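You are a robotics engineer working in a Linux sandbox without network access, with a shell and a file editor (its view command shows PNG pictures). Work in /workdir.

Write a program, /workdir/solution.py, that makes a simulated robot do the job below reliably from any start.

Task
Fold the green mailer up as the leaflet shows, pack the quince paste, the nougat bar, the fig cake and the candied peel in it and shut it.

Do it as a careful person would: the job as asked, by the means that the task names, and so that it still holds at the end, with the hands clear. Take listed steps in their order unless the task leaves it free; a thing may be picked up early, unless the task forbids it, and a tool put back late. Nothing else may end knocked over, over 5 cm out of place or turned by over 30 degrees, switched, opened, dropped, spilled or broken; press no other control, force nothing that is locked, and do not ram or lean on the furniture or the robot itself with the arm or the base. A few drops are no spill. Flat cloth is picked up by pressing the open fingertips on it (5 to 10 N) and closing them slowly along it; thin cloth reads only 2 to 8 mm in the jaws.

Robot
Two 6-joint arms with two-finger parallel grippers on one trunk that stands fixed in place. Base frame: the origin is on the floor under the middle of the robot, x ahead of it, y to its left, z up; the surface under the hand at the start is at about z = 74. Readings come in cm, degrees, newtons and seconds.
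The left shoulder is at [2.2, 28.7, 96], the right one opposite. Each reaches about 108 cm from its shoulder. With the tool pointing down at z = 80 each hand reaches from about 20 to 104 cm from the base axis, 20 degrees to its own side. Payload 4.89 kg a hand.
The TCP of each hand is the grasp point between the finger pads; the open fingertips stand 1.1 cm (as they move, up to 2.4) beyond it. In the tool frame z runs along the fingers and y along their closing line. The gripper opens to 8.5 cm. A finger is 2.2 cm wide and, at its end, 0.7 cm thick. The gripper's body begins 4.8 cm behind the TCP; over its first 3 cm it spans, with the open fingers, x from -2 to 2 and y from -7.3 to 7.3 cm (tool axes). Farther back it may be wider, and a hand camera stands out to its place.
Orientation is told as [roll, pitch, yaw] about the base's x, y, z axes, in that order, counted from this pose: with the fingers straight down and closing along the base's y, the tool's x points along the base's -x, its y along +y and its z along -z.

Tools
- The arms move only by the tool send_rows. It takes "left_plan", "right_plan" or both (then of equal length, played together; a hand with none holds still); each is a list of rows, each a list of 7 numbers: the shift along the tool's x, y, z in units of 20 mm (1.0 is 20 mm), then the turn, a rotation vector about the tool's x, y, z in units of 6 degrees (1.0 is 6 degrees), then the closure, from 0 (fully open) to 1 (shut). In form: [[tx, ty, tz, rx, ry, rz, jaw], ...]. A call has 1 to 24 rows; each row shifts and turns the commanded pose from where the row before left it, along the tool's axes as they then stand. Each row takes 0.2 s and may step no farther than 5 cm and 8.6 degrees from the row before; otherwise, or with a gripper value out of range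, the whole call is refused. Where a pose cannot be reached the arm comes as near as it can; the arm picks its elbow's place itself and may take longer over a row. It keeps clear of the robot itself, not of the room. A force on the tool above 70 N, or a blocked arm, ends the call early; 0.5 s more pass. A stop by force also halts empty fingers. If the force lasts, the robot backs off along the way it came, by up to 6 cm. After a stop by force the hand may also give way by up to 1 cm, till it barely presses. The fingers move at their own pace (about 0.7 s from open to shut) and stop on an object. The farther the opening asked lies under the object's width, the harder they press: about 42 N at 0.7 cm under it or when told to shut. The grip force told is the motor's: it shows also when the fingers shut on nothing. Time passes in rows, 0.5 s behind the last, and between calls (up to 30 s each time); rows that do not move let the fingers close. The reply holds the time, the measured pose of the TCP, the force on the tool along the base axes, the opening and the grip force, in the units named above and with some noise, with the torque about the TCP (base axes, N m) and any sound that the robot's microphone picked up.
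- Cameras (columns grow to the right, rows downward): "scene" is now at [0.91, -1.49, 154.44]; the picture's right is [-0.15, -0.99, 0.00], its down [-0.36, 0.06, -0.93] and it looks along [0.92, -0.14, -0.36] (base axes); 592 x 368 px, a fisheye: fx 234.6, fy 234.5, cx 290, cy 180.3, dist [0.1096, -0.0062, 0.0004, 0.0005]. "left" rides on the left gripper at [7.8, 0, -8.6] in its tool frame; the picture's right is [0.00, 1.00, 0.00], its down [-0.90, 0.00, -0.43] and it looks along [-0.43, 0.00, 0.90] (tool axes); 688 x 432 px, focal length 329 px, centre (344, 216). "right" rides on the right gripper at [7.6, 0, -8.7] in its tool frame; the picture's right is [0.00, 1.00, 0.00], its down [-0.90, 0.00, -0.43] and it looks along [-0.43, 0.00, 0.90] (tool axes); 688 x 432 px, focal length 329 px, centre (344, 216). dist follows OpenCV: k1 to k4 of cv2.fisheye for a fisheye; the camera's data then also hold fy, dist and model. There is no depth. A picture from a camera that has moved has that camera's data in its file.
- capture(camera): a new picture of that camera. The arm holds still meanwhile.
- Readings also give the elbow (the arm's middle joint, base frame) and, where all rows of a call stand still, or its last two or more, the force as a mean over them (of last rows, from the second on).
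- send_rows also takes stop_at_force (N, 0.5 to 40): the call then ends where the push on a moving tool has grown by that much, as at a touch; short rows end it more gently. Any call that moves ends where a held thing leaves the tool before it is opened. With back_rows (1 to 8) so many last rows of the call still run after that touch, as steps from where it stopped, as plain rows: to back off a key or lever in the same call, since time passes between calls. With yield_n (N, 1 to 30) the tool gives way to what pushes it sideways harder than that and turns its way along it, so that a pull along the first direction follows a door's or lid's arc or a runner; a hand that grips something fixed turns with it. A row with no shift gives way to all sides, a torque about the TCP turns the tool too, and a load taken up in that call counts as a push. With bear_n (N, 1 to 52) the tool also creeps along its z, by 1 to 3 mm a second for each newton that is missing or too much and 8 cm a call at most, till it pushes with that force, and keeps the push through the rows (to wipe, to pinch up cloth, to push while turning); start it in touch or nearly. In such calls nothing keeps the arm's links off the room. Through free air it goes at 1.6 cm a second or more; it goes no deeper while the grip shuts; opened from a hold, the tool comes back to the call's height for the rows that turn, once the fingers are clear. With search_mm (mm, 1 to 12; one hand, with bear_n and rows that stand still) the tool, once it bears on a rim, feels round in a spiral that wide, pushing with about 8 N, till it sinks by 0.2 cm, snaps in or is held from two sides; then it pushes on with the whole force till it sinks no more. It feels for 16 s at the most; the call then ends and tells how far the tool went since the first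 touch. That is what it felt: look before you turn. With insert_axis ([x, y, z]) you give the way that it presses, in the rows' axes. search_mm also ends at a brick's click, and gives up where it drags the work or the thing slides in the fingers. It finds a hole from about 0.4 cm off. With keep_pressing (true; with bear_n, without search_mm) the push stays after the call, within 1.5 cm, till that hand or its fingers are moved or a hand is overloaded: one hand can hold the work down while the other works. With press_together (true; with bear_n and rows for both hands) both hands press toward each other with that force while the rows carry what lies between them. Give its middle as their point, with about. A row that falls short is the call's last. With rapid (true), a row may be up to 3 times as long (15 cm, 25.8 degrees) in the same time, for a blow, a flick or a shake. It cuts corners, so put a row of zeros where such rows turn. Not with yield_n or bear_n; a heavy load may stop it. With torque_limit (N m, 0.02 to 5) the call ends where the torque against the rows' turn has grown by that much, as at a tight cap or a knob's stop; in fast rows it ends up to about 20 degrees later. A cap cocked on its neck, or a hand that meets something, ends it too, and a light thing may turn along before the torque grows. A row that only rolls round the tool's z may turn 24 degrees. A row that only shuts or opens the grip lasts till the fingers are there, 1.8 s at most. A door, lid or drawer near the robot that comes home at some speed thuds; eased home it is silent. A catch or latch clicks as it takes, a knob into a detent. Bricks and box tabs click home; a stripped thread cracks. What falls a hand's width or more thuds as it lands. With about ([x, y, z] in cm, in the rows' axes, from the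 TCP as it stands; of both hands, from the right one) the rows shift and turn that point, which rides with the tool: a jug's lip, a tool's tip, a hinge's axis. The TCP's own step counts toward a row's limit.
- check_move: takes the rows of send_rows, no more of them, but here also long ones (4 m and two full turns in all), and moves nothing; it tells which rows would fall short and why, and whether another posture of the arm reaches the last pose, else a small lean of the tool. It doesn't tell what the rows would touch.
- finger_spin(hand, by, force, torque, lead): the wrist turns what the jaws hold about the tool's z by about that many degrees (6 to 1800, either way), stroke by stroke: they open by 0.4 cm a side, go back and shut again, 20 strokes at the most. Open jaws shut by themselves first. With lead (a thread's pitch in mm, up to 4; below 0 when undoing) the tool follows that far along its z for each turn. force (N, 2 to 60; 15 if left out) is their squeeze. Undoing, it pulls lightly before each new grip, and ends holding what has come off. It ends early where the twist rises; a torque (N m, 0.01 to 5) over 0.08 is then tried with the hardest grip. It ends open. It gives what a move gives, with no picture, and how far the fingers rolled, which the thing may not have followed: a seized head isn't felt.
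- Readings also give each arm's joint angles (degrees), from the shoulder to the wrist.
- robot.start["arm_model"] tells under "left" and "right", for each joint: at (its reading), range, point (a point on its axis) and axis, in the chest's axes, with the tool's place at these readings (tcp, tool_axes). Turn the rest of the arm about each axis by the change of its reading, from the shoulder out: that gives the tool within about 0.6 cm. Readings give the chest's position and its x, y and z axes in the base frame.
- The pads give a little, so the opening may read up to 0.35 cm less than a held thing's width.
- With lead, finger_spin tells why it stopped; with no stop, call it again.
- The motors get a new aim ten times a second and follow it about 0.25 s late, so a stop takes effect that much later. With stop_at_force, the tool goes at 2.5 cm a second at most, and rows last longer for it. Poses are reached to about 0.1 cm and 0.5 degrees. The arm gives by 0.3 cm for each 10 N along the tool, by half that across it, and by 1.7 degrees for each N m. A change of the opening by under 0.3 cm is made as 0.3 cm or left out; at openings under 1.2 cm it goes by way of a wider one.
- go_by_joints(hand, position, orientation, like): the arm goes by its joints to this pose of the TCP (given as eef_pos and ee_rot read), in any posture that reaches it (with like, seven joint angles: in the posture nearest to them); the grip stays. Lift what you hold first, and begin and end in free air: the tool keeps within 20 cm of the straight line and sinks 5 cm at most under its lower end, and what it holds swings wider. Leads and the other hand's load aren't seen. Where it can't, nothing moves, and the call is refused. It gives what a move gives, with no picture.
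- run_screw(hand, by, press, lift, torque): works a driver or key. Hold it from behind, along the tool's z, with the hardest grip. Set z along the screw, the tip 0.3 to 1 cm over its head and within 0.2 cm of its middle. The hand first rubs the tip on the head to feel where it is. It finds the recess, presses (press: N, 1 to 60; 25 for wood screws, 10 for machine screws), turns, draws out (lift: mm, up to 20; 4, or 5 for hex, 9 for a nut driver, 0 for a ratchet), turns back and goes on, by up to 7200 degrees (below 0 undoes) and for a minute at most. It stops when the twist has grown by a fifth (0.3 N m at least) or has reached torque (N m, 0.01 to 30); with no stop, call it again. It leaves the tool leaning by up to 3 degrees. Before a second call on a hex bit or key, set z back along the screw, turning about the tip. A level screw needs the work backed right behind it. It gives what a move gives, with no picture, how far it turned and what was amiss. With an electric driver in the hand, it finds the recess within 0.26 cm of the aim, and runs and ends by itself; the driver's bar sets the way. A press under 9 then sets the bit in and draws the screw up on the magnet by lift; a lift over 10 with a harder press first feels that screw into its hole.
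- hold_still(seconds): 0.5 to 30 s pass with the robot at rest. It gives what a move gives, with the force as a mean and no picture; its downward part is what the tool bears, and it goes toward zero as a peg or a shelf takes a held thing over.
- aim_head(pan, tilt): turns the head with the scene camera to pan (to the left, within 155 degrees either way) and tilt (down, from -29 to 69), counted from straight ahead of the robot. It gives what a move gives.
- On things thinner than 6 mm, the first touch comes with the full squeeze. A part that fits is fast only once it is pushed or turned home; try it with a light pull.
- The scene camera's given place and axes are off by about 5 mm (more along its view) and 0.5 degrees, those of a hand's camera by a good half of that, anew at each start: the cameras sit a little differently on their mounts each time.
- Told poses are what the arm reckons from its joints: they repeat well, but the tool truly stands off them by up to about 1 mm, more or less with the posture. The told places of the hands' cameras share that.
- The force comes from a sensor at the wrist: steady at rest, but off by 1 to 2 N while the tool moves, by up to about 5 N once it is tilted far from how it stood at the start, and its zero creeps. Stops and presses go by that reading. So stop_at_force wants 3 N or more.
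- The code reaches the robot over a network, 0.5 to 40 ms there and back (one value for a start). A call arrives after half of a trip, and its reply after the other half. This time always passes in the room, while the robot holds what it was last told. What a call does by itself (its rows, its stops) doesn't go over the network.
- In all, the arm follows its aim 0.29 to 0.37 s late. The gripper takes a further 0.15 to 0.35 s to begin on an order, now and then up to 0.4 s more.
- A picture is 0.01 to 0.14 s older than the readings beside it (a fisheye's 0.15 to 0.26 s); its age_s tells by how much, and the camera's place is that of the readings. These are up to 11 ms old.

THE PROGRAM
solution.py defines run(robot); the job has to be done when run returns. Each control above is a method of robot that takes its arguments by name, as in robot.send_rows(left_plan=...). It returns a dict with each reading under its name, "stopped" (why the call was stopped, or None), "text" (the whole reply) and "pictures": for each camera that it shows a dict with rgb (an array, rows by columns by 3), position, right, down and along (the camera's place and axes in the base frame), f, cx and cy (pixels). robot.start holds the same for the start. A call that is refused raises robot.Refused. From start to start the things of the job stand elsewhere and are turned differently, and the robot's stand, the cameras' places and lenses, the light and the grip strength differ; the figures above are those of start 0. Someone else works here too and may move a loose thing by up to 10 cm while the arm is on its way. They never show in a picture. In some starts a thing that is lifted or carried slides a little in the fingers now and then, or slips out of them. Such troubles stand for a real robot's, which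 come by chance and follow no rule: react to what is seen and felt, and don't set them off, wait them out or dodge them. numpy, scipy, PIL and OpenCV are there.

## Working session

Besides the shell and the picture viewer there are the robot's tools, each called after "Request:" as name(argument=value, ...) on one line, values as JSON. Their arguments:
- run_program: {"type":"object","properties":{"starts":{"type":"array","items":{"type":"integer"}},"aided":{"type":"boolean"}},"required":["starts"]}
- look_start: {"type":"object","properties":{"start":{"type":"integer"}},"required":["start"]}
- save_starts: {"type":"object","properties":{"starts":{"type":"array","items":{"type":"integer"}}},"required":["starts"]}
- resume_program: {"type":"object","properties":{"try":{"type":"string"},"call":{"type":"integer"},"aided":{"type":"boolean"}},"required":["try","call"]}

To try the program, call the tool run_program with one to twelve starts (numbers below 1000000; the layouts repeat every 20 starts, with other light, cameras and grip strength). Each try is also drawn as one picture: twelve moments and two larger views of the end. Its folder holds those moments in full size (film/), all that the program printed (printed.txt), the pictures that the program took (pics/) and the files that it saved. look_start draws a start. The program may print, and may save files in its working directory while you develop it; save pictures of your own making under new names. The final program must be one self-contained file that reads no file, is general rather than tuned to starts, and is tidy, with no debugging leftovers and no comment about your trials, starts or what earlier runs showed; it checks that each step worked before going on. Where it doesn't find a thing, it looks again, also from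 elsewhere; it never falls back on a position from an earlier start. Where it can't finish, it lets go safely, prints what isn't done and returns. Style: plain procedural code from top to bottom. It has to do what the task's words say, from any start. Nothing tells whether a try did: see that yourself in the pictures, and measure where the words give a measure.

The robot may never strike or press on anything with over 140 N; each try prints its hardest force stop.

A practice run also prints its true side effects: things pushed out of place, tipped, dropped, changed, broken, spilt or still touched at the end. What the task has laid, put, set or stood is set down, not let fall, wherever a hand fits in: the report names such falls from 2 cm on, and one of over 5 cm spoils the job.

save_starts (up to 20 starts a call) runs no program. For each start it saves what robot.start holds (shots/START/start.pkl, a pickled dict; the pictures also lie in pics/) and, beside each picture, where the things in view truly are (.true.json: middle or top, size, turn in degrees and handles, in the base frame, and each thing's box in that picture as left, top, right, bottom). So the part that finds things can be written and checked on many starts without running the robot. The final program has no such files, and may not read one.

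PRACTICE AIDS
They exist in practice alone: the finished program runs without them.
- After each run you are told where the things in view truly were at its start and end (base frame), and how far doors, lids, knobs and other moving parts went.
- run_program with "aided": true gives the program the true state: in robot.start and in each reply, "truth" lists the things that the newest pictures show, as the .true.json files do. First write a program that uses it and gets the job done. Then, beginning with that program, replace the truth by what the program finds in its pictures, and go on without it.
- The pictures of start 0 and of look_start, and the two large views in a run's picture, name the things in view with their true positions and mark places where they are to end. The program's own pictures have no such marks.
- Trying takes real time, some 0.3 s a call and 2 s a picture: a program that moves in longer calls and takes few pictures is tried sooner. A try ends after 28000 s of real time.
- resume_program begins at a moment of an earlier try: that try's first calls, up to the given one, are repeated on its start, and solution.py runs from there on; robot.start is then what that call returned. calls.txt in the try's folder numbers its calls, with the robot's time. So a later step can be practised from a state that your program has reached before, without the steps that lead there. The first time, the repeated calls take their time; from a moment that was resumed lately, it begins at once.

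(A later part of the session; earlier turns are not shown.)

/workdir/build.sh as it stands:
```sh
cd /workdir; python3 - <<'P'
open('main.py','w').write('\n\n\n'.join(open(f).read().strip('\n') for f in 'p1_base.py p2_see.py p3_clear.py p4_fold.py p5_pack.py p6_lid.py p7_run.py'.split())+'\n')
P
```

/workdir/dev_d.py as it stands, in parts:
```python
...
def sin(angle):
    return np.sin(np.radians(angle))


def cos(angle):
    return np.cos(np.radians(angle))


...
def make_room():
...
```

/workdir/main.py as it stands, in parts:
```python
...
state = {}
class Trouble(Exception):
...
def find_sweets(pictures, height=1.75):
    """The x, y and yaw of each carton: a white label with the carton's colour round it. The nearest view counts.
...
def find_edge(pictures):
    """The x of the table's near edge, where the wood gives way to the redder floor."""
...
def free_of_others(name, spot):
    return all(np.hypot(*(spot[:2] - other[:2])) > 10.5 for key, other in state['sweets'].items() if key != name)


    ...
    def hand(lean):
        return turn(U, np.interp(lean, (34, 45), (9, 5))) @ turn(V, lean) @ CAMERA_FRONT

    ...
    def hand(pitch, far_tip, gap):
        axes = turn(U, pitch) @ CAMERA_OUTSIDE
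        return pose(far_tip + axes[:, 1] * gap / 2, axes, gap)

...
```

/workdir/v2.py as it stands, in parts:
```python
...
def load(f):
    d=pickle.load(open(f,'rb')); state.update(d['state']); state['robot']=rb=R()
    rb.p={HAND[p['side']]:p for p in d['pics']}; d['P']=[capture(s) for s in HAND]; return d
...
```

Request:
run_program(starts=[604,611,613])

```text
start 604: the program ran to its end; ended at 381 s after 203 calls; force stops 0; side effects: none; picture: runs/097_start604/film.png
truly, at the start (base frame, cm): green mailer middle [54.4, -8.0, 74.1], turned -87.0 degrees; quince paste middle [74.0, 30.1, 74.9], turned -173.0 degrees; green mailer inside top [54.8, -8.0, 74.3], turned -87.0 degrees; nougat bar middle [69.8, 16.0, 74.8], turned 44.0 degrees; fig cake middle [83.1, -26.7, 74.9], turned 17.0 degrees; candied peel middle [55.7, -36.5, 74.8], turned 34.0 degrees; green mailer left inner wall middle [53.4, 11.1, 74.1], turned to 0.0 degrees (shut 90.0, open 0.0); green mailer left wall top middle [53.5, 7.9, 74.1], turned to 0.0 degrees (shut 90.0, open 0.0); green mailer right inner wall middle [55.4, -27.2, 74.1], turned to 0.0 degrees (shut 90.0, open 0.0); green mailer left outer wall middle [53.7, 4.7, 74.1], turned to -0.0 degrees (shut 90.0, open 0.0); green mailer right wall top middle [55.2, -24.0, 74.1], turned to 0.0 degrees (shut 90.0, open 0.0); green mailer left front ear middle [45.3, 3.5, 74.1], turned to -0.0 degrees (shut 90.0, open 0.0); green mailer left back ear middle [62.1, 4.4, 74.1], turned to 0.0 degrees (shut 90.0, open 0.0); green mailer right back ear middle [63.4, -19.5, 74.1], turned to 0.0 degrees (shut 90.0, open 0.0); green mailer right outer wall middle [55.1, -20.8, 74.1], turned to -0.0 degrees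 (shut 90.0, open 0.0); green mailer right lid wing middle [72.0, -17.9, 74.1], turned to 0.0 degrees (shut 90.0, open 0.0)
truly, at the end (base frame, cm): green mailer middle [48.1, -1.5, 74.2], turned -115.0 degrees; quince paste middle [73.8, 38.0, 74.9], turned -173.0 degrees; green mailer inside top [48.5, -1.6, 74.3], turned -115.0 degrees; nougat bar middle [62.1, 37.9, 74.8], turned 45.0 degrees; fig cake middle [76.8, -38.0, 74.9], turned 18.0 degrees; candied peel middle [55.7, -36.5, 74.8], turned 34.0 degrees; green mailer left front ear middle [45.6, 13.0, 74.2], turned to -0.0 degrees (shut 90.0, open 0.0); green mailer left outer wall middle [53.5, 10.1, 74.2], turned to 0.0 degrees (shut 90.0, open 0.0); green mailer left wall top middle [54.9, 13.0, 74.2], turned to 0.1 degrees (shut 90.0, open 0.0); green mailer right back ear middle [50.6, -15.9, 74.2], turned to 0.0 degrees (shut 90.0, open 0.0); green mailer left inner wall middle [56.2, 15.9, 74.2], turned to 0.1 degrees (shut 90.0, open 0.0); green mailer right inner wall middle [39.9, -18.8, 74.2], turned to 0.1 degrees (shut 90.0, open 0.0); green mailer right wall top middle [41.3, -15.9, 74.2], turned to 0.1 degrees (shut 90.0, open 0.0); green mailer right lid wing middle [58.9, -18.5, 74.2], turned to 0.1 degrees (shut 90.0, open 0.0); green mailer right outer wall middle [42.7, -13.0, 74.2], turned to -0.0 degrees (shut 90.0, open 0.0); green mailer left back ear middle [60.8, 5.8, 74.2], turned to 1.0 degrees (shut 90.0, open 0.0)
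truly, parts that move: green mailer left inner wall turns from 90 (shut) to 0 (open) degrees: 0 at the start, 0 to 0.1 on the way, 0.1 at the end; green mailer left wall top turns from 90 (shut) to 0 (open) degrees: 0 at the start, 0 to 0.1 on the way, 0.1 at the end; green mailer right inner wall turns from 90 (shut) to 0 (open) degrees: 0 at the start, 0 to 0.1 on the way, 0.1 at the end; green mailer left outer wall turns from 90 (shut) to 0 (open) degrees: -0 at the start, -0 to -0 on the way, 0 at the end; green mailer right wall top turns from 90 (shut) to 0 (open) degrees: 0 at the start, 0 to 0.2 on the way, 0.1 at the end; green mailer left front ear turns from 90 (shut) to 0 (open) degrees: -0 at the start, -0.3 to -0 on the way, -0 at the end; green mailer left back ear turns from 90 (shut) to 0 (open) degrees: 0 at the start, 0 to 1.4 on the way, 1 at the end; green mailer right back ear turns from 90 (shut) to 0 (open) degrees: 0 at the start, -0.1 to 0 on the way, 0 at the end
Backing off: stopped in row 3 (left hand): the held thing left the tool; the commanded pose is now the measured one
Backing off: the fingertips caught while sliding the flat mailer
-0.15 [ 0.5 -0.5  1.4] (76.63, 4.5) (76.48, 0.1) (83.21, -0.5) (83.34, -0.8)
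Backing off: the fingertips caught while sliding the flat mailer
-0.15 [ 0.3  0.1 -1. ] (76.66, 3.9) (76.64, 4.6) (83.41, -0.6) (83.08, 0.4)
Backing off: the fingertips caught while sliding the flat mailer
-0.15 [ 0.9 -0.4  1.3] (76.48, 6.6) (76.49, 0.0) (83.33, -0.6) (83.4, -0.6)
Backing off: the fingertips caught while sliding the flat mailer
-0.15 [ 0.3  0.1 -1. ] (76.65, 4.5) (76.53, 7.4) (83.1, -0.8) (83.21, -0.8)
Backing off: the fingertips caught while sliding the flat mailer
-0.15 [ 0.8 -0.3  1.1] (76.57, 5.7) (76.44, 0.2) (83.37, -0.2) (83.42, 0.0)
Backing off: the fingertips caught while sliding the flat mailer
-0.15 [ 1.3  0.2 -1.5] (76.56, 7.0) (76.65, 4.3) (83.17, -0.5) (83.32, -0.1)
Backing off: the fingertips caught while sliding the flat mailer
-0.06 [ 0.3 -0.2  1. ] (76.66, 4.7) (76.42, 2.2) (83.18, -0.1) (83.23, -0.8)
Backing off: the fingertips caught while sliding the flat mailer
-0.06 [ 0.5  0.2 -1.1] (76.7, 5.6) (76.65, 4.9) (83.11, -0.3) (83.24, 0.3)
Backing off: the fingertips caught while sliding the flat mailer
-0.06 [ 2.7 -0.5 13.6] (76.48, 0.8) (76.47, -0.2) (83.4, -0.4) (83.43, -1.1)
-0.06 [0.8 1.3 0.2] (76.52, -0.5) (76.51, 0.8) (76.61, -0.4) (76.73, 4.3)
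0.02 [ 1.5 -0.6 -9.6] (76.69, 8.5) (76.75, 2.6) (76.7, 8.1) (76.65, 0.1)
0.02 [ 1.1  1.6 -0.1] (76.68, 0.0) (76.5, 0.6) (76.74, 0.0) (76.71, 7.5)
Not done: fold the mailer, pack it, shut it (dev stop).

start 611: the program ran to its end; ended at 535 s after 216 calls; force stops 0; side effects: none; picture: runs/097_start611/film.png
truly, at the start (base frame, cm): green mailer middle [74.6, -6.3, 74.1], turned 96.0 degrees; quince paste middle [88.6, 13.7, 74.9], turned -25.0 degrees; green mailer inside top [74.2, -6.3, 74.3], turned 96.0 degrees; nougat bar middle [75.3, 23.7, 74.8], turned -43.0 degrees; fig cake middle [66.4, -48.5, 74.9], turned -54.0 degrees; candied peel middle [88.5, -32.6, 74.8], turned 165.0 degrees; green mailer right inner wall middle [72.6, 12.8, 74.1], turned to 0.0 degrees (shut 90.0, open 0.0); green mailer left inner wall middle [76.7, -25.3, 74.1], turned to 0.0 degrees (shut 90.0, open 0.0); green mailer right wall top middle [72.9, 9.6, 74.1], turned to 0.0 degrees (shut 90.0, open 0.0); green mailer right back ear middle [65.0, 4.7, 74.1], turned to 0.0 degrees (shut 90.0, open 0.0); green mailer left wall top middle [76.4, -22.2, 74.1], turned to 0.0 degrees (shut 90.0, open 0.0); green mailer left back ear middle [67.6, -19.1, 74.1], turned to 0.0 degrees (shut 90.0, open 0.0); green mailer right lid wing middle [56.5, 2.7, 74.1], turned to 0.0 degrees (shut 90.0, open 0.0); green mailer right outer wall middle [73.3, 6.4, 74.1], turned to -0.0 degrees (shut 90.0, open 0.0); green mailer left lid wing middle [58.9, -18.9, 74.1], turned to 0.0 degrees (shut 90.0, open 0.0); green mailer left outer wall middle [76.0, -19.0, 74.1], turned to -0.0 degrees (shut 90.0, open 0.0)
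truly, at the end (base frame, cm): green mailer middle [59.2, -0.3, 74.2], turned -113.0 degrees; quince paste middle [77.8, 38.1, 74.9], turned -25.0 degrees; green mailer inside top [59.6, -0.5, 74.3], turned -113.0 degrees; nougat bar middle [65.9, 38.2, 74.8], turned -44.0 degrees; fig cake middle [66.4, -48.5, 74.9], turned -54.0 degrees; candied peel middle [78.2, -37.9, 74.8], turned 164.0 degrees; green mailer left front ear middle [56.1, 14.0, 74.2], turned to -0.0 degrees (shut 90.0, open 0.0); green mailer left outer wall middle [64.2, 11.4, 74.2], turned to 0.0 degrees (shut 90.0, open 0.0); green mailer left wall top middle [65.4, 14.4, 74.2], turned to 0.6 degrees (shut 90.0, open 0.0); green mailer left inner wall middle [66.7, 17.3, 74.2], turned to 0.9 degrees (shut 90.0, open 0.0); green mailer right back ear middle [62.3, -14.7, 74.2], turned to 0.0 degrees (shut 90.0, open 0.0); green mailer right inner wall middle [51.8, -18.0, 74.2], turned to 0.1 degrees (shut 90.0, open 0.0); green mailer right wall top middle [53.0, -15.1, 74.2], turned to -0.0 degrees (shut 90.0, open 0.0); green mailer right outer wall middle [54.2, -12.1, 74.2], turned to -0.0 degrees (shut 90.0, open 0.0); green mailer right lid wing middle [70.7, -16.9, 74.2], turned to 0.1 degrees (shut 90.0, open 0.0); green mailer front wall middle [51.4, 3.0, 74.2], turned to 0.0 degrees (shut 90.0, open 0.0)
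truly, parts that move: green mailer right inner wall turns from 90 (shut) to 0 (open) degrees: 0 at the start, -0.1 to 0.1 on the way, 0.1 at the end; green mailer left inner wall turns from 90 (shut) to 0 (open) degrees: 0 at the start, 0 to 1.1 on the way, 0.9 at the end; green mailer right wall top turns from 90 (shut) to 0 (open) degrees: 0 at the start, -0.2 to 0.1 on the way, -0 at the end; green mailer right back ear turns from 90 (shut) to 0 (open) degrees: 0 at the start, -0.2 to 0.7 on the way, 0 at the end; green mailer left wall top turns from 90 (shut) to 0 (open) degrees: 0 at the start, 0 to 1.1 on the way, 0.6 at the end; green mailer left back ear turns from 90 (shut) to 0 (open) degrees: 0 at the start, 0 to 0.9 on the way, 0.1 at the end; green mailer right lid wing turns from 90 (shut) to 0 (open) degrees: 0 at the start, 0 to 0.1 on the way, 0.1 at the end; green mailer right outer wall turns from 90 (shut) to 0 (open) degrees: -0 at the start, -0 to 1.1 on the way, -0 at the end
Backing off: the fingertips caught while sliding the flat mailer
-0.15 [ 0.1 -0.5 -0.8] (76.47, 3.1) (76.47, 8.2) (76.46, 2.8) (76.49, 7.6)
-0.15 [0.7 1.  0.5] (76.44, 1.8) (76.64, 12.4) (76.45, 3.1) (76.7, 9.8)
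-0.15 [ 0.9 -1.1 -4.5] (76.67, 10.3) (76.54, 8.1) (76.69, 8.6) (76.47, 6.1)
-0.15 [0.6 0.2 0.5] (76.43, 3.2) (76.49, 6.8) (76.45, 3.4) (76.49, 6.0)
-0.15 [ 0.7 -1.  -5.1] (76.66, 10.1) (76.59, 6.8) (76.69, 8.4) (76.45, 5.8)
-0.15 [0.6 0.3 0.7] (76.45, 2.5) (76.47, 6.9) (76.51, -0.3) (76.49, 5.9)
-0.06 [ 0.9 -0.5 -6.6] (76.64, 8.1) (76.61, 6.6) (76.67, 7.0) (76.48, 5.0)
-0.06 [1.2 2.  0.4] (76.52, -0.4) (76.53, 1.0) (76.67, -0.7) (76.72, 7.4)
-0.06 [ 0.8 -0.3 -7.6] (76.63, 10.5) (76.7, 6.3) (76.66, 8.1) (76.48, 3.3)
-0.06 [1.4 2.4 0.3] (76.47, -0.7) (76.53, 0.3) (76.63, -0.3) (76.72, 6.3)
0.02 [  1.7  -0.3 -11.9] (76.67, 8.1) (76.73, 4.8) (76.71, 7.2) (76.53, 0.7)
0.02 [2.1 2.6 1.8] (76.67, -0.1) (76.73, 4.4) (76.74, -0.5) (76.73, 5.6)
Not done: fold the mailer, pack it, shut it (dev stop).

start 613: the program ran to its end; ended at 437 s after 187 calls; force stops 0; side effects: none; picture: runs/097_start613/film.png
truly, at the start (base frame, cm): green mailer middle [68.5, 16.2, 74.1], turned -58.0 degrees; quince paste middle [55.1, 39.9, 74.9], turned 74.0 degrees; green mailer inside top [68.8, 16.4, 74.3], turned -58.0 degrees; nougat bar middle [83.2, 48.9, 74.8], turned -63.0 degrees; fig cake middle [72.0, -30.1, 74.9], turned -157.0 degrees; candied peel middle [78.3, -14.8, 74.8], turned -150.0 degrees; green mailer left inner wall middle [58.4, 32.5, 74.1], turned to 0.0 degrees (shut 90.0, open 0.0); green mailer left wall top middle [60.1, 29.8, 74.1], turned to 0.0 degrees (shut 90.0, open 0.0); green mailer left front ear middle [55.0, 22.0, 74.1], turned to -0.0 degrees (shut 90.0, open 0.0); green mailer left outer wall middle [61.8, 27.0, 74.1], turned to -0.0 degrees (shut 90.0, open 0.0); green mailer left back ear middle [69.3, 30.8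, 74.1], turned to 0.0 degrees (shut 90.0, open 0.0); green mailer front wall middle [61.2, 11.7, 74.1], turned to 0.0 degrees (shut 90.0, open 0.0); green mailer right front ear middle [67.6, 1.6, 74.1], turned to -0.0 degrees (shut 90.0, open 0.0); green mailer back wall middle [75.8, 20.7, 74.1], turned to -0.0 degrees (shut 90.0, open 0.0); green mailer left lid wing middle [77.3, 34.4, 74.1], turned to 0.0 degrees (shut 90.0, open 0.0); green mailer right outer wall middle [75.2, 5.4, 74.1], turned to -0.0 degrees (shut 90.0, open 0.0)
truly, at the end (base frame, cm): green mailer middle [59.5, -1.2, 74.2], turned -100.0 degrees; quince paste middle [55.1, 39.9, 74.9], turned 74.0 degrees; green mailer inside top [59.9, -1.3, 74.3], turned -100.0 degrees; nougat bar middle [78.0, 50.1, 74.8], turned -63.0 degrees; fig cake middle [65.8, -38.0, 74.9], turned -157.0 degrees; candied peel middle [77.9, -42.0, 74.8], turned -150.0 degrees; green mailer left outer wall middle [61.7, 11.3, 74.2], turned to -0.0 degrees (shut 90.0, open 0.0); green mailer left wall top middle [62.2, 14.5, 74.2], turned to -0.1 degrees (shut 90.0, open 0.0); green mailer right inner wall middle [56.3, -20.1, 74.2], turned to 0.1 degrees (shut 90.0, open 0.0); green mailer left inner wall middle [62.8, 17.6, 74.2], turned to 0.1 degrees (shut 90.0, open 0.0); green mailer left front ear middle [53.3, 12.0, 74.2], turned to 0.0 degrees (shut 90.0, open 0.0); green mailer right wall top middle [56.8, -17.0, 74.2], turned to -0.0 degrees (shut 90.0, open 0.0); green mailer right outer wall middle [57.3, -13.8, 74.2], turned to 0.0 degrees (shut 90.0, open 0.0); green mailer right back ear middle [65.8, -14.5, 74.2], turned to 0.0 degrees (shut 90.0, open 0.0); green mailer left back ear middle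 [69.8, 9.1, 74.2], turned to 0.1 degrees (shut 90.0, open 0.0); green mailer front wall middle [51.1, 0.2, 74.2], turned to 0.0 degrees (shut 90.0, open 0.0)
truly, parts that move: green mailer left inner wall turns from 90 (shut) to 0 (open) degrees: 0 at the start, 0 to 0.1 on the way, 0.1 at the end; green mailer left wall top turns from 90 (shut) to 0 (open) degrees: 0 at the start, -0.1 to 0.5 on the way, -0.1 at the end; green mailer left front ear turns from 90 (shut) to 0 (open) degrees: -0 at the start, -1 to 0.1 on the way, 0 at the end; green mailer left outer wall turns from 90 (shut) to 0 (open) degrees: -0 at the start, -0.2 to -0 on the way, -0 at the end; green mailer left back ear turns from 90 (shut) to 0 (open) degrees: 0 at the start, 0 to 0.1 on the way, 0.1 at the end; green mailer front wall turns from 90 (shut) to 0 (open) degrees: 0 at the start, -0.2 to 0.1 on the way, 0 at the end; green mailer right front ear turns from 90 (shut) to 0 (open) degrees: -0 at the start, -0 to 0.1 on the way, 0.1 at the end; green mailer back wall turns from 90 (shut) to 0 (open) degrees: -0 at the start, -0 to 0.2 on the way, -0 at the end
-0.15 [ 0.3 -0.2 -0.9] (76.52, 4.0) (76.49, 5.8) (76.51, 2.7) (76.5, 7.1)
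-0.15 [0.8 0.3 0.3] (76.5, 1.9) (76.61, 9.2) (76.48, 6.4) (76.47, 8.2)
-0.15 [ 1.4 -0.9 -6.1] (76.75, 9.7) (76.59, 8.8) (76.76, 7.9) (76.5, 7.7)
-0.15 [1.  0.6 0.6] (76.5, 2.9) (76.51, 6.4) (76.51, -0.5) (76.49, 6.9)
-0.15 [ 1.5 -0.2 -5.1] (76.71, 11.8) (76.56, 10.1) (76.73, 10.1) (76.47, 9.5)
-0.15 [0.9 0.6 0.2] (76.51, 4.1) (76.5, 9.5) (76.5, 3.2) (76.48, 7.0)
-0.06 [ 1.4 -1.7 -8.6] (76.75, 8.1) (76.51, 5.4) (76.75, 6.4) (76.47, 7.3)
-0.06 [3.  0.6 6.4] (76.72, -0.1) (76.49, 3.7) (76.84, -0.5) (76.5, 4.1)
-0.06 [ -5.9  -3.7 -27.1] (76.86, 0.4) (76.53, 1.5) (76.84, -0.3) (76.78, 6.6)
-0.06 [ 2.9  0.8 12.2] (76.91, 0.3) (76.76, 3.7) (76.92, -0.5) (76.73, 3.8)
0.02 [ -4.7  -4.6 -30. ] (76.89, 0.1) (76.77, 2.6) (76.95, -0.2) (76.8, 0.1)
0.02 [ 2.6  1.8 15.1] (76.94, -0.2) (76.9, -0.1) (76.96, 0.0) (76.83, -0.5)
Not done: fold the mailer, pack it, shut it (dev stop).
```

```bash
cd /workdir && cp main.py solution.py && ls shots | tr '\n' ' '; ls shots/0 shots/0/pics; ls runs | tail -62 | tr '\n' ' '; cat > /tmp/edges.py <<'EOF'
import sys, glob, json, os
sys.path.insert(0,'/workdir')
import numpy as np, cv2, main as m
from PIL import Image
class R:
    def __init__(s,f): s.f=f
    def capture(s,camera):
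        d=json.load(open(s.f[:-4]+'.json'))
        d={k:(np.array(v) if isinstance(v,list) else v) for k,v in d.items()}
        d['rgb']=np.array(Image.open(s.f).convert('RGB'))
        return {'pictures':{camera:d}}
m.state.update(mount={1:np.zeros(6),-1:np.zeros(6)},fallen=set())
out={}
for d in sorted(glob.glob('/workdir/runs/08[14]_*')+glob.glob('/workdir/runs/09[02]_*')):
    n=int(d.split('start')[-1])
    r=sorted(glob.glob(d+'/pics/*_right.png'))[1:]; l=sorted(glob.glob(d+'/pics/*_left.png'))[1:]
    def pic(f,s):
        m.state['robot']=R(f); return m.capture(s)
    try:
        e=m.find_edge([pic(r[3],1),pic(l[3],-1)])
        m.state['edge']=e
        sw=m.find_sweets([pic(r[0],1),pic(l[0],-1),pic(r[1],1),pic(l[1],-1)])
        out[n]=(e,{k:v.tolist() for k,v in sw.items()})
    except Exception as x: print(n,repr(x))
json.dump(out,open('/tmp/lay.json','w'))
by={}
for n,(e,sw) in out.items(): by.setdefault(n%20,[]).append((round(e,1),len(sw)))
for k in sorted(by): print(k,by[k])
EOF
python3 /tmp/edges.py
```

```text
0 1 10 11 12 13 14 15 16 17 18 19 2 3 4 5 6 7 8 9 shots/0:
pics
start.pkl

shots/0/pics:
000_left.json
000_left.png
000_left.true.json
000_right.json
000_right.png
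000_right.true.json
000_scene.json
000_scene.png
000_scene.true.json
081_start412 081_start413 081_start414 081_start415 081_start416 081_start417 081_start418 081_start419 082_start418 083_start418 084_start500 084_start501 084_start502 084_start503 084_start504 084_start505 084_start506 084_start507 084_start508 084_start509 084_start510 084_start511 085_start500 086_start500 087_start500 088_start500 089_start500 090_start512 090_start513 090_start514 090_start515 090_start516 090_start517 090_start518 090_start519 090_start520 090_start521 090_start531 090_start540 091_start513 092_start600 092_start602 092_start603 092_start604 092_start605 092_start606 092_start607 092_start608 092_start609 092_start610 092_start611 092_start613 093_start418 093_start604 094_start604 095_start604 096_start604 096_start611 096_start613 097_start604 097_start611 097_start613 0 [(np.float64(57.9), 4), (np.float64(58.1), 4), (np.float64(58.6), 4), (np.float64(58.3), 4)]
1 [(np.float64(52.9), 4), (np.float64(53.5), 4)]
2 [(np.float64(48.5), 4), (np.float64(47.9), 4)]
3 [(np.float64(53.2), 4), (np.float64(53.2), 4), (np.float64(53.4), 4)]
4 [(np.float64(38.1), 4), (np.float64(37.9), 4), (np.float64(38.3), 4)]
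5 [(np.float64(43.0), 4), (np.float64(43.5), 4)]
6 [(np.float64(43.4), 4), (np.float64(43.0), 4)]
7 [(np.float64(53.1), 4), (np.float64(53.4), 4), (np.float64(52.9), 4)]
8 [(np.float64(47.6), 4), (np.float64(48.0), 4)]
9 [(np.float64(53.4), 4), (np.float64(52.8), 4), (np.float64(53.1), 4)]
10 [(np.float64(48.1), 4), (np.float64(48.3), 4)]
11 [(np.float64(48.0), 4), (np.float64(47.9), 4), (np.float64(48.1), 4)]
12 [(np.float64(52.8), 3), (np.float64(53.2), 3)]
13 [(np.float64(47.7), 3), (np.float64(48.0), 3), (np.float64(48.1), 3)]
14 [(np.float64(48.0), 4), (np.float64(48.1), 4)]
15 [(np.float64(52.6), 4), (np.float64(53.1), 4)]
16 [(np.float64(52.3), 4), (np.float64(52.9), 4)]
17 [(np.float64(52.9), 4), (np.float64(52.7), 4)]
18 [(np.float64(37.7), 4), (np.float64(37.8), 4)]
19 [(np.float64(48.1), 4), (np.float64(47.5), 4)]
```

```bash
cd /workdir && cat > /tmp/room.py <<'EOF'
import sys, json, glob, importlib
sys.path.insert(0,'/workdir')
import numpy as np
m=importlib.import_module(sys.argv[1])
lay=json.load(open('/tmp/lay.json'))
edge={}
for n,(e,sw) in lay.items(): edge[int(n)%20]=e
true={}
for k in range(20):
    t={}
    for f in glob.glob(f'/workdir/shots/{k}/pics/*.true.json'):
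        d=json.load(open(f)); d=d if isinstance(d,list) else d.get('things',d)
        for o in (d if isinstance(d,list) else [dict(v,name=n) for n,v in d.items()]):
            if o['name'] in m.SWEETS: t[o['name']]=np.array([*o['middle'][:2],0.])
    for n,(e,sw) in lay.items():
        if int(n)%20==k:
            for a,b in sw.items(): t.setdefault(a,np.array(b))
    true[k]=t
rng=np.random.default_rng(0)
m.calibrate=lambda:None
m.move=lambda *a,**k:False
m.let_go=lambda *a,**k:None
m.pick=lambda *a:0
m.back_off=lambda:None
def loc(names):
    for n in m.SWEETS: m.state['sweets'][n]=m.state['sweets'][n]+np.array([*rng.normal(0,0.15,2),0])
m.locate_sweets=loc
class R: Refused=m.Trouble
import io, contextlib
tot=np.zeros(3)
for k in range(20):
    res=np.zeros(3,int); far=0
    for t in range(200):
        sw={n:v.copy() for n,v in true[k].items()}
        if t%4:
            n=rng.choice(list(sw)); a=rng.uniform(0,6.28); r=rng.uniform(3,10)
            sw[n][:2]+=r*np.array([np.cos(a),np.sin(a)])
        m.state.update(edge=edge[k]+rng.normal(0,0.3),sweets=sw,side={},robot=R,place=np.zeros(3),aim={1:(np.zeros(3),np.eye(3),0),-1:(np.zeros(3),np.eye(3),0)})
        try:
            with contextlib.redirect_stdout(io.StringIO()): m.make_room()
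            res[0]+=1
        except m.Trouble: res[1]+=1
        except ValueError: res[2]+=1
    tot+=res
    print(k,round(edge[k]),len(true[k]),res, [np.round(v[:2]).astype(int).tolist() for v in true[k].values()])
print(tot)
EOF
head -c 600 shots/0/pics/000_scene.true.json; echo; python3 /tmp/room.py main
```

```text
{"time_s": 0.0, "things": [{"name": "green mailer", "centre": [77.8, -14.6, 74.1], "size": [19.6, 11.3, 0.3], "yaw": -36.0, "tilt": 0, "foot_top_z": [74.0, 74.3], "box": [270, 264, 312, 300]}, {"name": "quince paste", "centre": [95.0, 26.0, 74.9], "size": [6.2, 4.0, 1.8], "yaw": 106.0, "tilt": 0, "foot_top_z": [74.0, 75.8], "box": [202, 261, 214, 268]}, {"name": "green mailer inside", "top": [78.0, -14.3, 74.3], "size": [15.2, 8.6], "yaw": -36.0}, {"name": "nougat bar", "centre": [67.8, 10.9, 74.8], "size": [7.0, 3.4, 1.7], "yaw": -150.0, "tilt": 0, "foot_top_z": [74.0, 75.7], "box": [227, 295Traceback (most recent call last):
  File "/tmp/room.py", line 14, in <module>
    if o['name'] in m.SWEETS: t[o['name']]=np.array([*o['middle'][:2],0.])
                                                      ~^^^^^^^^^^
KeyError: 'middle'
```

```bash
cd /workdir && sed -i "s/o\['middle'\]/o['centre']/" /tmp/room.py && time python3 /tmp/room.py main
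```

```text
0 58 4 [200   0   0] [[95, 26], [68, 11], [66, -36], [100, -35]]
1 54 4 [200   0   0] [[69, 26], [80, 18], [88, -33], [77, -57]]
2 48 4 [200   0   0] [[72, 22], [87, 10], [56, -45], [67, -39]]
3 53 4 [200   0   0] [[75, 21], [64, 30], [59, -35], [72, -40]]
4 38 4 [200   0   0] [[74, 30], [70, 16], [83, -27], [56, -36]]
5 44 4 [200   0   0] [[76, 16], [65, 33], [74, -37], [76, -26]]
6 43 4 [200   0   0] [[63, 36], [88, 30], [50, -27], [68, -28]]
7 53 4 [200   0   0] [[62, 34], [74, 40], [68, -38], [74, -23]]
8 48 4 [200   0   0] [[82, 42], [89, 22], [60, -26], [78, -15]]
9 53 4 [200   0   0] [[69, 40], [79, 48], [60, -18], [88, -13]]
10 48 4 [200   0   0] [[62, 42], [83, 28], [56, -20], [61, -30]]
11 48 4 [200   0   0] [[89, 14], [75, 24], [66, -48], [88, -33]]
12 53 4 [200   0   0] [[83, 51], [74, 41], [73, -20], [86, -23]]
13 48 4 [200   0   0] [[55, 40], [83, 49], [72, -30], [78, -15]]
14 48 4 [200   0   0] [[66, 21], [77, 27], [57, -40], [71, -45]]
15 53 4 [200   0   0] [[69, 29], [70, 40], [65, -45], [85, -31]]
16 53 4 [200   0   0] [[71, 32], [73, 23], [62, -37], [76, -50]]
17 53 4 [200   0   0] [[70, 32], [83, 23], [83, -24], [77, -33]]
18 38 4 [200   0   0] [[49, 23], [58, 40], [51, -47], [43, -31]]
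19 48 4 [200   0   0] [[90, 31], [66, 47], [54, -10], [58, -18]]
[4000.    0.    0.]
real	0m6.724s
user	0m6.873s
sys	0m0.044s
```

```bash
cd /workdir && python3 - <<'EOF'
s=open('/tmp/room.py').read()
s=s.replace("""        if t%4:
            n=rng.choice(list(sw)); a=rng.uniform(0,6.28); r=rng.uniform(3,10)
            sw[n][:2]+=r*np.array([np.cos(a),np.sin(a)])
        m.state.update(edge=edge[k]+rng.normal(0,0.3)""","""        E=[edge[k],53,58,58][t%4]
        for n in sw: sw[n][0]+=E-edge[k]
        for n in rng.choice(list(sw),2,replace=False):
            a=rng.uniform(0,6.28); r=rng.uniform(3,10)
            sw[n][:2]+=r*np.array([np.cos(a),np.sin(a)])
        m.state.update(edge=E+rng.normal(0,0.3)""").replace(", [np.round(v[:2]).astype(int).tolist() for v in true[k].values()])",",end='; ')")
open('/tmp/room2.py','w').write(s)
EOF
python3 /tmp/room2.py main
```

```text
0 58 4 [200   0   0]; 1 54 4 [200   0   0]; 2 48 4 [200   0   0]; 3 53 4 [200   0   0]; 4 38 4 [200   0   0]; 5 44 4 [200   0   0]; 6 43 4 [200   0   0]; 7 53 4 [198   0   2]; 8 48 4 [200   0   0]; 9 53 4 [199   0   1]; 10 48 4 [199   0   1]; 11 48 4 [199   1   0]; 12 53 4 [200   0   0]; 13 48 4 [199   0   1]; 14 48 4 [200   0   0]; 15 53 4 [200   0   0]; 16 53 4 [200   0   0]; 17 53 4 [200   0   0]; 18 38 4 [178   0  22]; 19 48 4 [198   1   1]; [3.97e+03 2.00e+00 2.80e+01]
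```

```bash
cd /workdir && f=$(grep -l "def free_of_others" p[1-7]_*.py) && echo $f && python3 - "$f" <<'EOF'
import sys
f=sys.argv[1]; s=open(f).read()
a='''def free_of_others(name, spot):
    return all(np.hypot(*(spot[:2] - other[:2])) > 10.5 for key, other in state['sweets'].items() if key != name)
'''
b='''def crowding(name, spot):
    """By how much a carton at this spot would lie too near another for the open hand."""
    nearest = min(np.hypot(*(spot[:2] - other[:2])) for key, other in state['sweets'].items() if key != name)
    return max(0, 10.5 - nearest)
'''
assert a in s; s=s.replace(a,b)
a="and x < 82 and free_of_others(name, place)"; assert a in s
s=s.replace(a,"and x < 82 and crowding(name, place) == 0")
a="    spot = min((spot for spot in spots if free_of_others(name, spot)), key=lambda spot: np.linalg.norm(spot - place))\n"
assert a in s
s=s.replace(a,"    spot = min(spots, key=lambda spot: (crowding(name, spot), np.linalg.norm(spot - place)))\n")
open(f,'w').write(s)
EOF
sh build.sh; diff main_v7.py main.py; python3 /tmp/room.py main | tail -1; python3 /tmp/room2.py main; python3 -m pyflakes main.py 2>&1 | head; awk 'length>120' main.py | wc -l; cp main.py main_v8.py; cp main.py solution.py; cmp main.py solution.py && echo same
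```

```text
p3_clear.py
565,566c565,568
< def free_of_others(name, spot):
<     return all(np.hypot(*(spot[:2] - other[:2])) > 10.5 for key, other in state['sweets'].items() if key != name)
---
> def crowding(name, spot):
>     """By how much a carton at this spot would lie too near another for the open hand."""
>     nearest = min(np.hypot(*(spot[:2] - other[:2])) for key, other in state['sweets'].items() if key != name)
>     return max(0, 10.5 - nearest)
571c573
<     return 34 < -state['side'][name] * y < 58 and x < 82 and free_of_others(name, place)
---
>     return 34 < -state['side'][name] * y < 58 and x < 82 and crowding(name, place) == 0
580c582
<     spot = min((spot for spot in spots if free_of_others(name, spot)), key=lambda spot: np.linalg.norm(spot - place))
---
>     spot = min(spots, key=lambda spot: (crowding(name, spot), np.linalg.norm(spot - place)))
[4000.    0.    0.]
0 58 4 [200   0   0]; 1 54 4 [200   0   0]; 2 48 4 [200   0   0]; 3 53 4 [200   0   0]; 4 38 4 [200   0   0]; 5 44 4 [200   0   0]; 6 43 4 [200   0   0]; 7 53 4 [200   0   0]; 8 48 4 [200   0   0]; 9 53 4 [200   0   0]; 10 48 4 [200   0   0]; 11 48 4 [200   0   0]; 12 53 4 [200   0   0]; 13 48 4 [200   0   0]; 14 48 4 [200   0   0]; 15 53 4 [200   0   0]; 16 53 4 [200   0   0]; 17 53 4 [200   0   0]; 18 38 4 [200   0   0]; 19 48 4 [200   0   0]; [4000.    0.    0.]
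python3.13: No module named pyflakes
0
same
```

Request:
run_program(starts=[700,701,704,705,711,712,714,715,716,717,718,719])

```text
start 700: the program ran to its end; ended at 820 s after 370 calls; force stops 0; side effects: none; picture: runs/098_start700/film.png
truly, at the start (base frame, cm): green mailer middle [77.8, -14.6, 74.1], turned -36.0 degrees; quince paste middle [95.0, 26.0, 74.9], turned 106.0 degrees; green mailer inside top [78.0, -14.3, 74.3], turned -36.0 degrees; nougat bar middle [67.8, 10.9, 74.8], turned -150.0 degrees; fig cake middle [65.6, -35.8, 74.9], turned 165.0 degrees; candied peel middle [99.5, -34.9, 74.8], turned 132.0 degrees; green mailer right front ear middle [82.5, -28.5, 74.1], turned to -0.0 degrees (shut 90.0, open 0.0); green mailer front wall middle [72.7, -21.4, 74.1], turned to 0.0 degrees (shut 90.0, open 0.0); green mailer left inner wall middle [62.4, -3.2, 74.1], turned to 0.0 degrees (shut 90.0, open 0.0); green mailer left back ear middle [73.1, -0.7, 74.1], turned to 0.0 degrees (shut 90.0, open 0.0); green mailer left wall top middle [64.9, -5.1, 74.1], turned to 0.0 degrees (shut 90.0, open 0.0); green mailer left lid wing middle [79.2, 5.5, 74.1], turned to 0.0 degrees (shut 90.0, open 0.0); green mailer left outer wall middle [67.5, -7.0, 74.1], turned to -0.0 degrees (shut 90.0, open 0.0); green mailer right outer wall middle [88.1, -22.1, 74.1], turned to -0.0 degrees (shut 90.0, open 0.0); green mailer left front ear middle [63.2, -14.3, 74.1], turned to -0.0 degrees (shut 90.0, open 0.0); green mailer right wall top middle [90.7, -24.1, 74.1], turned to 0.0 degrees (shut 90.0, open 0.0)
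truly, at the end (base frame, cm): green mailer right wall top middle [66.4, -9.3, 80.0], turned to 88.4 degrees (shut 90.0, open 0.0); green mailer left wall top middle [65.7, 9.7, 80.0], turned to 90.1 degrees (shut 90.0, open 0.0); green mailer right lid wing middle [66.4, -8.4, 77.6], turned to 92.5 degrees (shut 90.0, open 0.0); green mailer right outer wall middle [66.4, -9.7, 77.1], turned to 89.5 degrees (shut 90.0, open 0.0); green mailer left lid wing middle [65.7, 8.8, 77.6], turned to 92.4 degrees (shut 90.0, open 0.0); green mailer right inner wall middle [66.4, -9.0, 77.1], turned to 90.9 degrees (shut 90.0, open 0.0); green mailer left outer wall middle [65.7, 10.0, 77.1], turned to 89.5 degrees (shut 90.0, open 0.0); green mailer left inner wall middle [65.7, 9.3, 77.1], turned to 89.2 degrees (shut 90.0, open 0.0); green mailer lid middle [66.1, 0.2, 79.7], turned to 91.1 degrees (shut 90.0, open 0.0); green mailer front wall middle [60.4, 0.0, 77.0], turned to 89.2 degrees (shut 90.0, open 0.0); green mailer tuck flap middle [60.7, 0.0, 76.9], turned to 88.4 degrees (shut 90.0, open 0.0); green mailer back wall middle [71.6, 0.4, 77.1], turned to 91.3 degrees (shut 90.0, open 0.0)
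truly, parts that move: green mailer right front ear turns from 90 (shut) to 0 (open) degrees: -0 at the start, -21.5 to 149.8 on the way, 89.5 at the end; green mailer front wall turns from 90 (shut) to 0 (open) degrees: 0 at the start, 0 to 144.1 on the way, 89.2 at the end; green mailer left inner wall turns from 90 (shut) to 0 (open) degrees: 0 at the start, 0 to 110.3 on the way, 89.2 at the end; green mailer left back ear turns from 90 (shut) to 0 (open) degrees: 0 at the start, -52.6 to 148.6 on the way, 89.5 at the end; green mailer left wall top turns from 90 (shut) to 0 (open) degrees: 0 at the start, -0.6 to 94.8 on the way, 90.1 at the end; green mailer left lid wing turns from 90 (shut) to 0 (open) degrees: 0 at the start, 0 to 156.8 on the way, 92.4 at the end; green mailer left outer wall turns from 90 (shut) to 0 (open) degrees: -0 at the start, -0 to 90.4 on the way, 89.5 at the end; green mailer right outer wall turns from 90 (shut) to 0 (open) degrees: -0 at the start, -0 to 90.4 on the way, 89.5 at the end
The mailer is folded, packed and shut.

start 701: the program ran to its end; ended at 799 s after 368 calls; force stops 0; side effects: none; picture: runs/098_start701/film.png
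truly, at the start (base frame, cm): green mailer middle [67.0, -7.7, 74.1], turned -78.0 degrees; quince paste middle [69.3, 25.6, 74.9], turned 55.0 degrees; green mailer inside top [67.4, -7.7, 74.3], turned -78.0 degrees; nougat bar middle [80.4, 18.0, 74.8], turned 112.0 degrees; fig cake middle [87.9, -33.1, 74.9], turned 2.0 degrees; candied peel middle [76.5, -56.7, 74.8], turned -39.0 degrees; green mailer left inner wall middle [63.0, 11.0, 74.1], turned to 0.0 degrees (shut 90.0, open 0.0); green mailer left wall top middle [63.6, 7.9, 74.1], turned to 0.0 degrees (shut 90.0, open 0.0); green mailer left outer wall middle [64.3, 4.7, 74.1], turned to -0.0 degrees (shut 90.0, open 0.0); green mailer left back ear middle [72.7, 5.7, 74.1], turned to 0.0 degrees (shut 90.0, open 0.0); green mailer right inner wall middle [71.0, -26.5, 74.1], turned to 0.0 degrees (shut 90.0, open 0.0); green mailer right wall top middle [70.4, -23.4, 74.1], turned to 0.0 degrees (shut 90.0, open 0.0); green mailer left front ear middle [56.2, 2.2, 74.1], turned to -0.0 degrees (shut 90.0, open 0.0); green mailer right front ear middle [61.3, -21.2, 74.1], turned to -0.0 degrees (shut 90.0, open 0.0); green mailer left lid wing middle [81.4, 6.4, 74.1], turned to 0.0 degrees (shut 90.0, open 0.0); green mailer right outer wall middle [69.7, -20.2, 74.1], turned to -0.0 degrees (shut 90.0, open 0.0)
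truly, at the end (base frame, cm): green mailer right wall top middle [63.6, -9.8, 80.0], turned to 88.5 degrees (shut 90.0, open 0.0); green mailer left wall top middle [62.7, 9.2, 80.0], turned to 88.1 degrees (shut 90.0, open 0.0); green mailer right lid wing middle [63.6, -8.9, 77.6], turned to 93.0 degrees (shut 90.0, open 0.0); green mailer left lid wing middle [62.8, 8.3, 77.6], turned to 92.9 degrees (shut 90.0, open 0.0); green mailer right outer wall middle [63.6, -10.1, 77.1], turned to 89.5 degrees (shut 90.0, open 0.0); green mailer left outer wall middle [62.7, 9.6, 77.1], turned to 89.5 degrees (shut 90.0, open 0.0); green mailer right inner wall middle [63.6, -9.4, 77.1], turned to 90.8 degrees (shut 90.0, open 0.0); green mailer left inner wall middle [62.8, 8.8, 77.1], turned to 91.1 degrees (shut 90.0, open 0.0); green mailer lid middle [63.2, -0.3, 79.7], turned to 91.2 degrees (shut 90.0, open 0.0); green mailer front wall middle [57.5, -0.6, 77.0], turned to 89.2 degrees (shut 90.0, open 0.0); green mailer tuck flap middle [57.8, -0.5, 76.9], turned to 88.4 degrees (shut 90.0, open 0.0); green mailer back wall middle [68.7, 0.0, 77.1], turned to 91.2 degrees (shut 90.0, open 0.0)
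truly, parts that move: green mailer left inner wall turns from 90 (shut) to 0 (open) degrees: 0 at the start, 0 to 110.8 on the way, 91.1 at the end; green mailer left wall top turns from 90 (shut) to 0 (open) degrees: 0 at the start, -0.6 to 90.9 on the way, 88.1 at the end; green mailer left outer wall turns from 90 (shut) to 0 (open) degrees: -0 at the start, -0 to 90.5 on the way, 89.5 at the end; green mailer left back ear turns from 90 (shut) to 0 (open) degrees: 0 at the start, -49.2 to 147.1 on the way, 89.5 at the end; green mailer right inner wall turns from 90 (shut) to 0 (open) degrees: 0 at the start, 0 to 109.4 on the way, 90.8 at the end; green mailer right wall top turns from 90 (shut) to 0 (open) degrees: 0 at the start, 0 to 99.5 on the way, 88.5 at the end; green mailer left front ear turns from 90 (shut) to 0 (open) degrees: -0 at the start, -19.9 to 146.3 on the way, 89.5 at the end; green mailer right front ear turns from 90 (shut) to 0 (open) degrees: -0 at the start, -19.9 to 146.8 on the way, 89.5 at the end
The mailer is folded, packed and shut.

start 704: the program ran to its end; ended at 822 s after 369 calls; force stops 0; side effects: none; picture: runs/098_start704/film.png
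truly, at the start (base frame, cm): green mailer middle [54.4, -8.0, 74.1], turned -87.0 degrees; quince paste middle [74.0, 30.1, 74.9], turned -173.0 degrees; green mailer inside top [54.8, -8.0, 74.3], turned -87.0 degrees; nougat bar middle [69.8, 16.0, 74.8], turned 44.0 degrees; fig cake middle [83.1, -26.7, 74.9], turned 17.0 degrees; candied peel middle [55.7, -36.5, 74.8], turned 34.0 degrees; green mailer left lid wing middle [70.8, 3.7, 74.1], turned to 0.0 degrees (shut 90.0, open 0.0); green mailer left back ear middle [62.1, 4.4, 74.1], turned to 0.0 degrees (shut 90.0, open 0.0); green mailer left inner wall middle [53.4, 11.1, 74.1], turned to 0.0 degrees (shut 90.0, open 0.0); green mailer right inner wall middle [55.4, -27.2, 74.1], turned to 0.0 degrees (shut 90.0, open 0.0); green mailer left wall top middle [53.5, 7.9, 74.1], turned to 0.0 degrees (shut 90.0, open 0.0); green mailer right wall top middle [55.2, -24.0, 74.1], turned to 0.0 degrees (shut 90.0, open 0.0); green mailer right outer wall middle [55.1, -20.8, 74.1], turned to -0.0 degrees (shut 90.0, open 0.0); green mailer right back ear middle [63.4, -19.5, 74.1], turned to 0.0 degrees (shut 90.0, open 0.0); green mailer left outer wall middle [53.7, 4.7, 74.1], turned to -0.0 degrees (shut 90.0, open 0.0); green mailer right front ear middle [46.6, -20.4, 74.1], turned to -0.0 degrees (shut 90.0, open 0.0)
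truly, at the end (base frame, cm): green mailer left wall top middle [54.8, 9.3, 80.0], turned to 89.2 degrees (shut 90.0, open 0.0); green mailer right wall top middle [55.1, -9.7, 79.9], turned to 91.1 degrees (shut 90.0, open 0.0); green mailer right lid wing middle [55.1, -8.8, 77.6], turned to 91.9 degrees (shut 90.0, open 0.0); green mailer left lid wing middle [54.9, 8.4, 77.6], turned to 93.3 degrees (shut 90.0, open 0.0); green mailer right outer wall middle [55.1, -10.1, 77.1], turned to 89.5 degrees (shut 90.0, open 0.0); green mailer left outer wall middle [54.8, 9.7, 77.1], turned to 89.5 degrees (shut 90.0, open 0.0); green mailer left inner wall middle [54.8, 8.9, 77.1], turned to 90.1 degrees (shut 90.0, open 0.0); green mailer right inner wall middle [55.1, -9.3, 77.1], turned to 88.2 degrees (shut 90.0, open 0.0); green mailer lid middle [55.0, -0.2, 79.7], turned to 91.2 degrees (shut 90.0, open 0.0); green mailer front wall middle [49.3, -0.3, 77.0], turned to 89.2 degrees (shut 90.0, open 0.0); green mailer tuck flap middle [49.6, -0.3, 76.9], turned to 88.4 degrees (shut 90.0, open 0.0); green mailer back wall middle [60.5, -0.1, 77.1], turned to 91.2 degrees (shut 90.0, open 0.0)
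truly, parts that move: green mailer left lid wing turns from 90 (shut) to 0 (open) degrees: 0 at the start, 0 to 158.2 on the way, 93.3 at the end; green mailer left back ear turns from 90 (shut) to 0 (open) degrees: 0 at the start, -51 to 149.4 on the way, 89.5 at the end; green mailer left inner wall turns from 90 (shut) to 0 (open) degrees: 0 at the start, 0 to 109.2 on the way, 90.1 at the end; green mailer right inner wall turns from 90 (shut) to 0 (open) degrees: 0 at the start, 0 to 109.2 on the way, 88.2 at the end; green mailer left wall top turns from 90 (shut) to 0 (open) degrees: 0 at the start, -0.8 to 95 on the way, 89.2 at the end; green mailer right wall top turns from 90 (shut) to 0 (open) degrees: 0 at the start, -0.1 to 99.5 on the way, 91.1 at the end; green mailer right outer wall turns from 90 (shut) to 0 (open) degrees: -0 at the start, -0 to 90.4 on the way, 89.5 at the end; green mailer right back ear turns from 90 (shut) to 0 (open) degrees: 0 at the start, -51 to 147 on the way, 89.5 at the end
The mailer is folded, packed and shut.

start 705: the program ran to its end; ended at 883 s after 410 calls; force stops 0; side effects: none; picture: runs/098_start705/film.png
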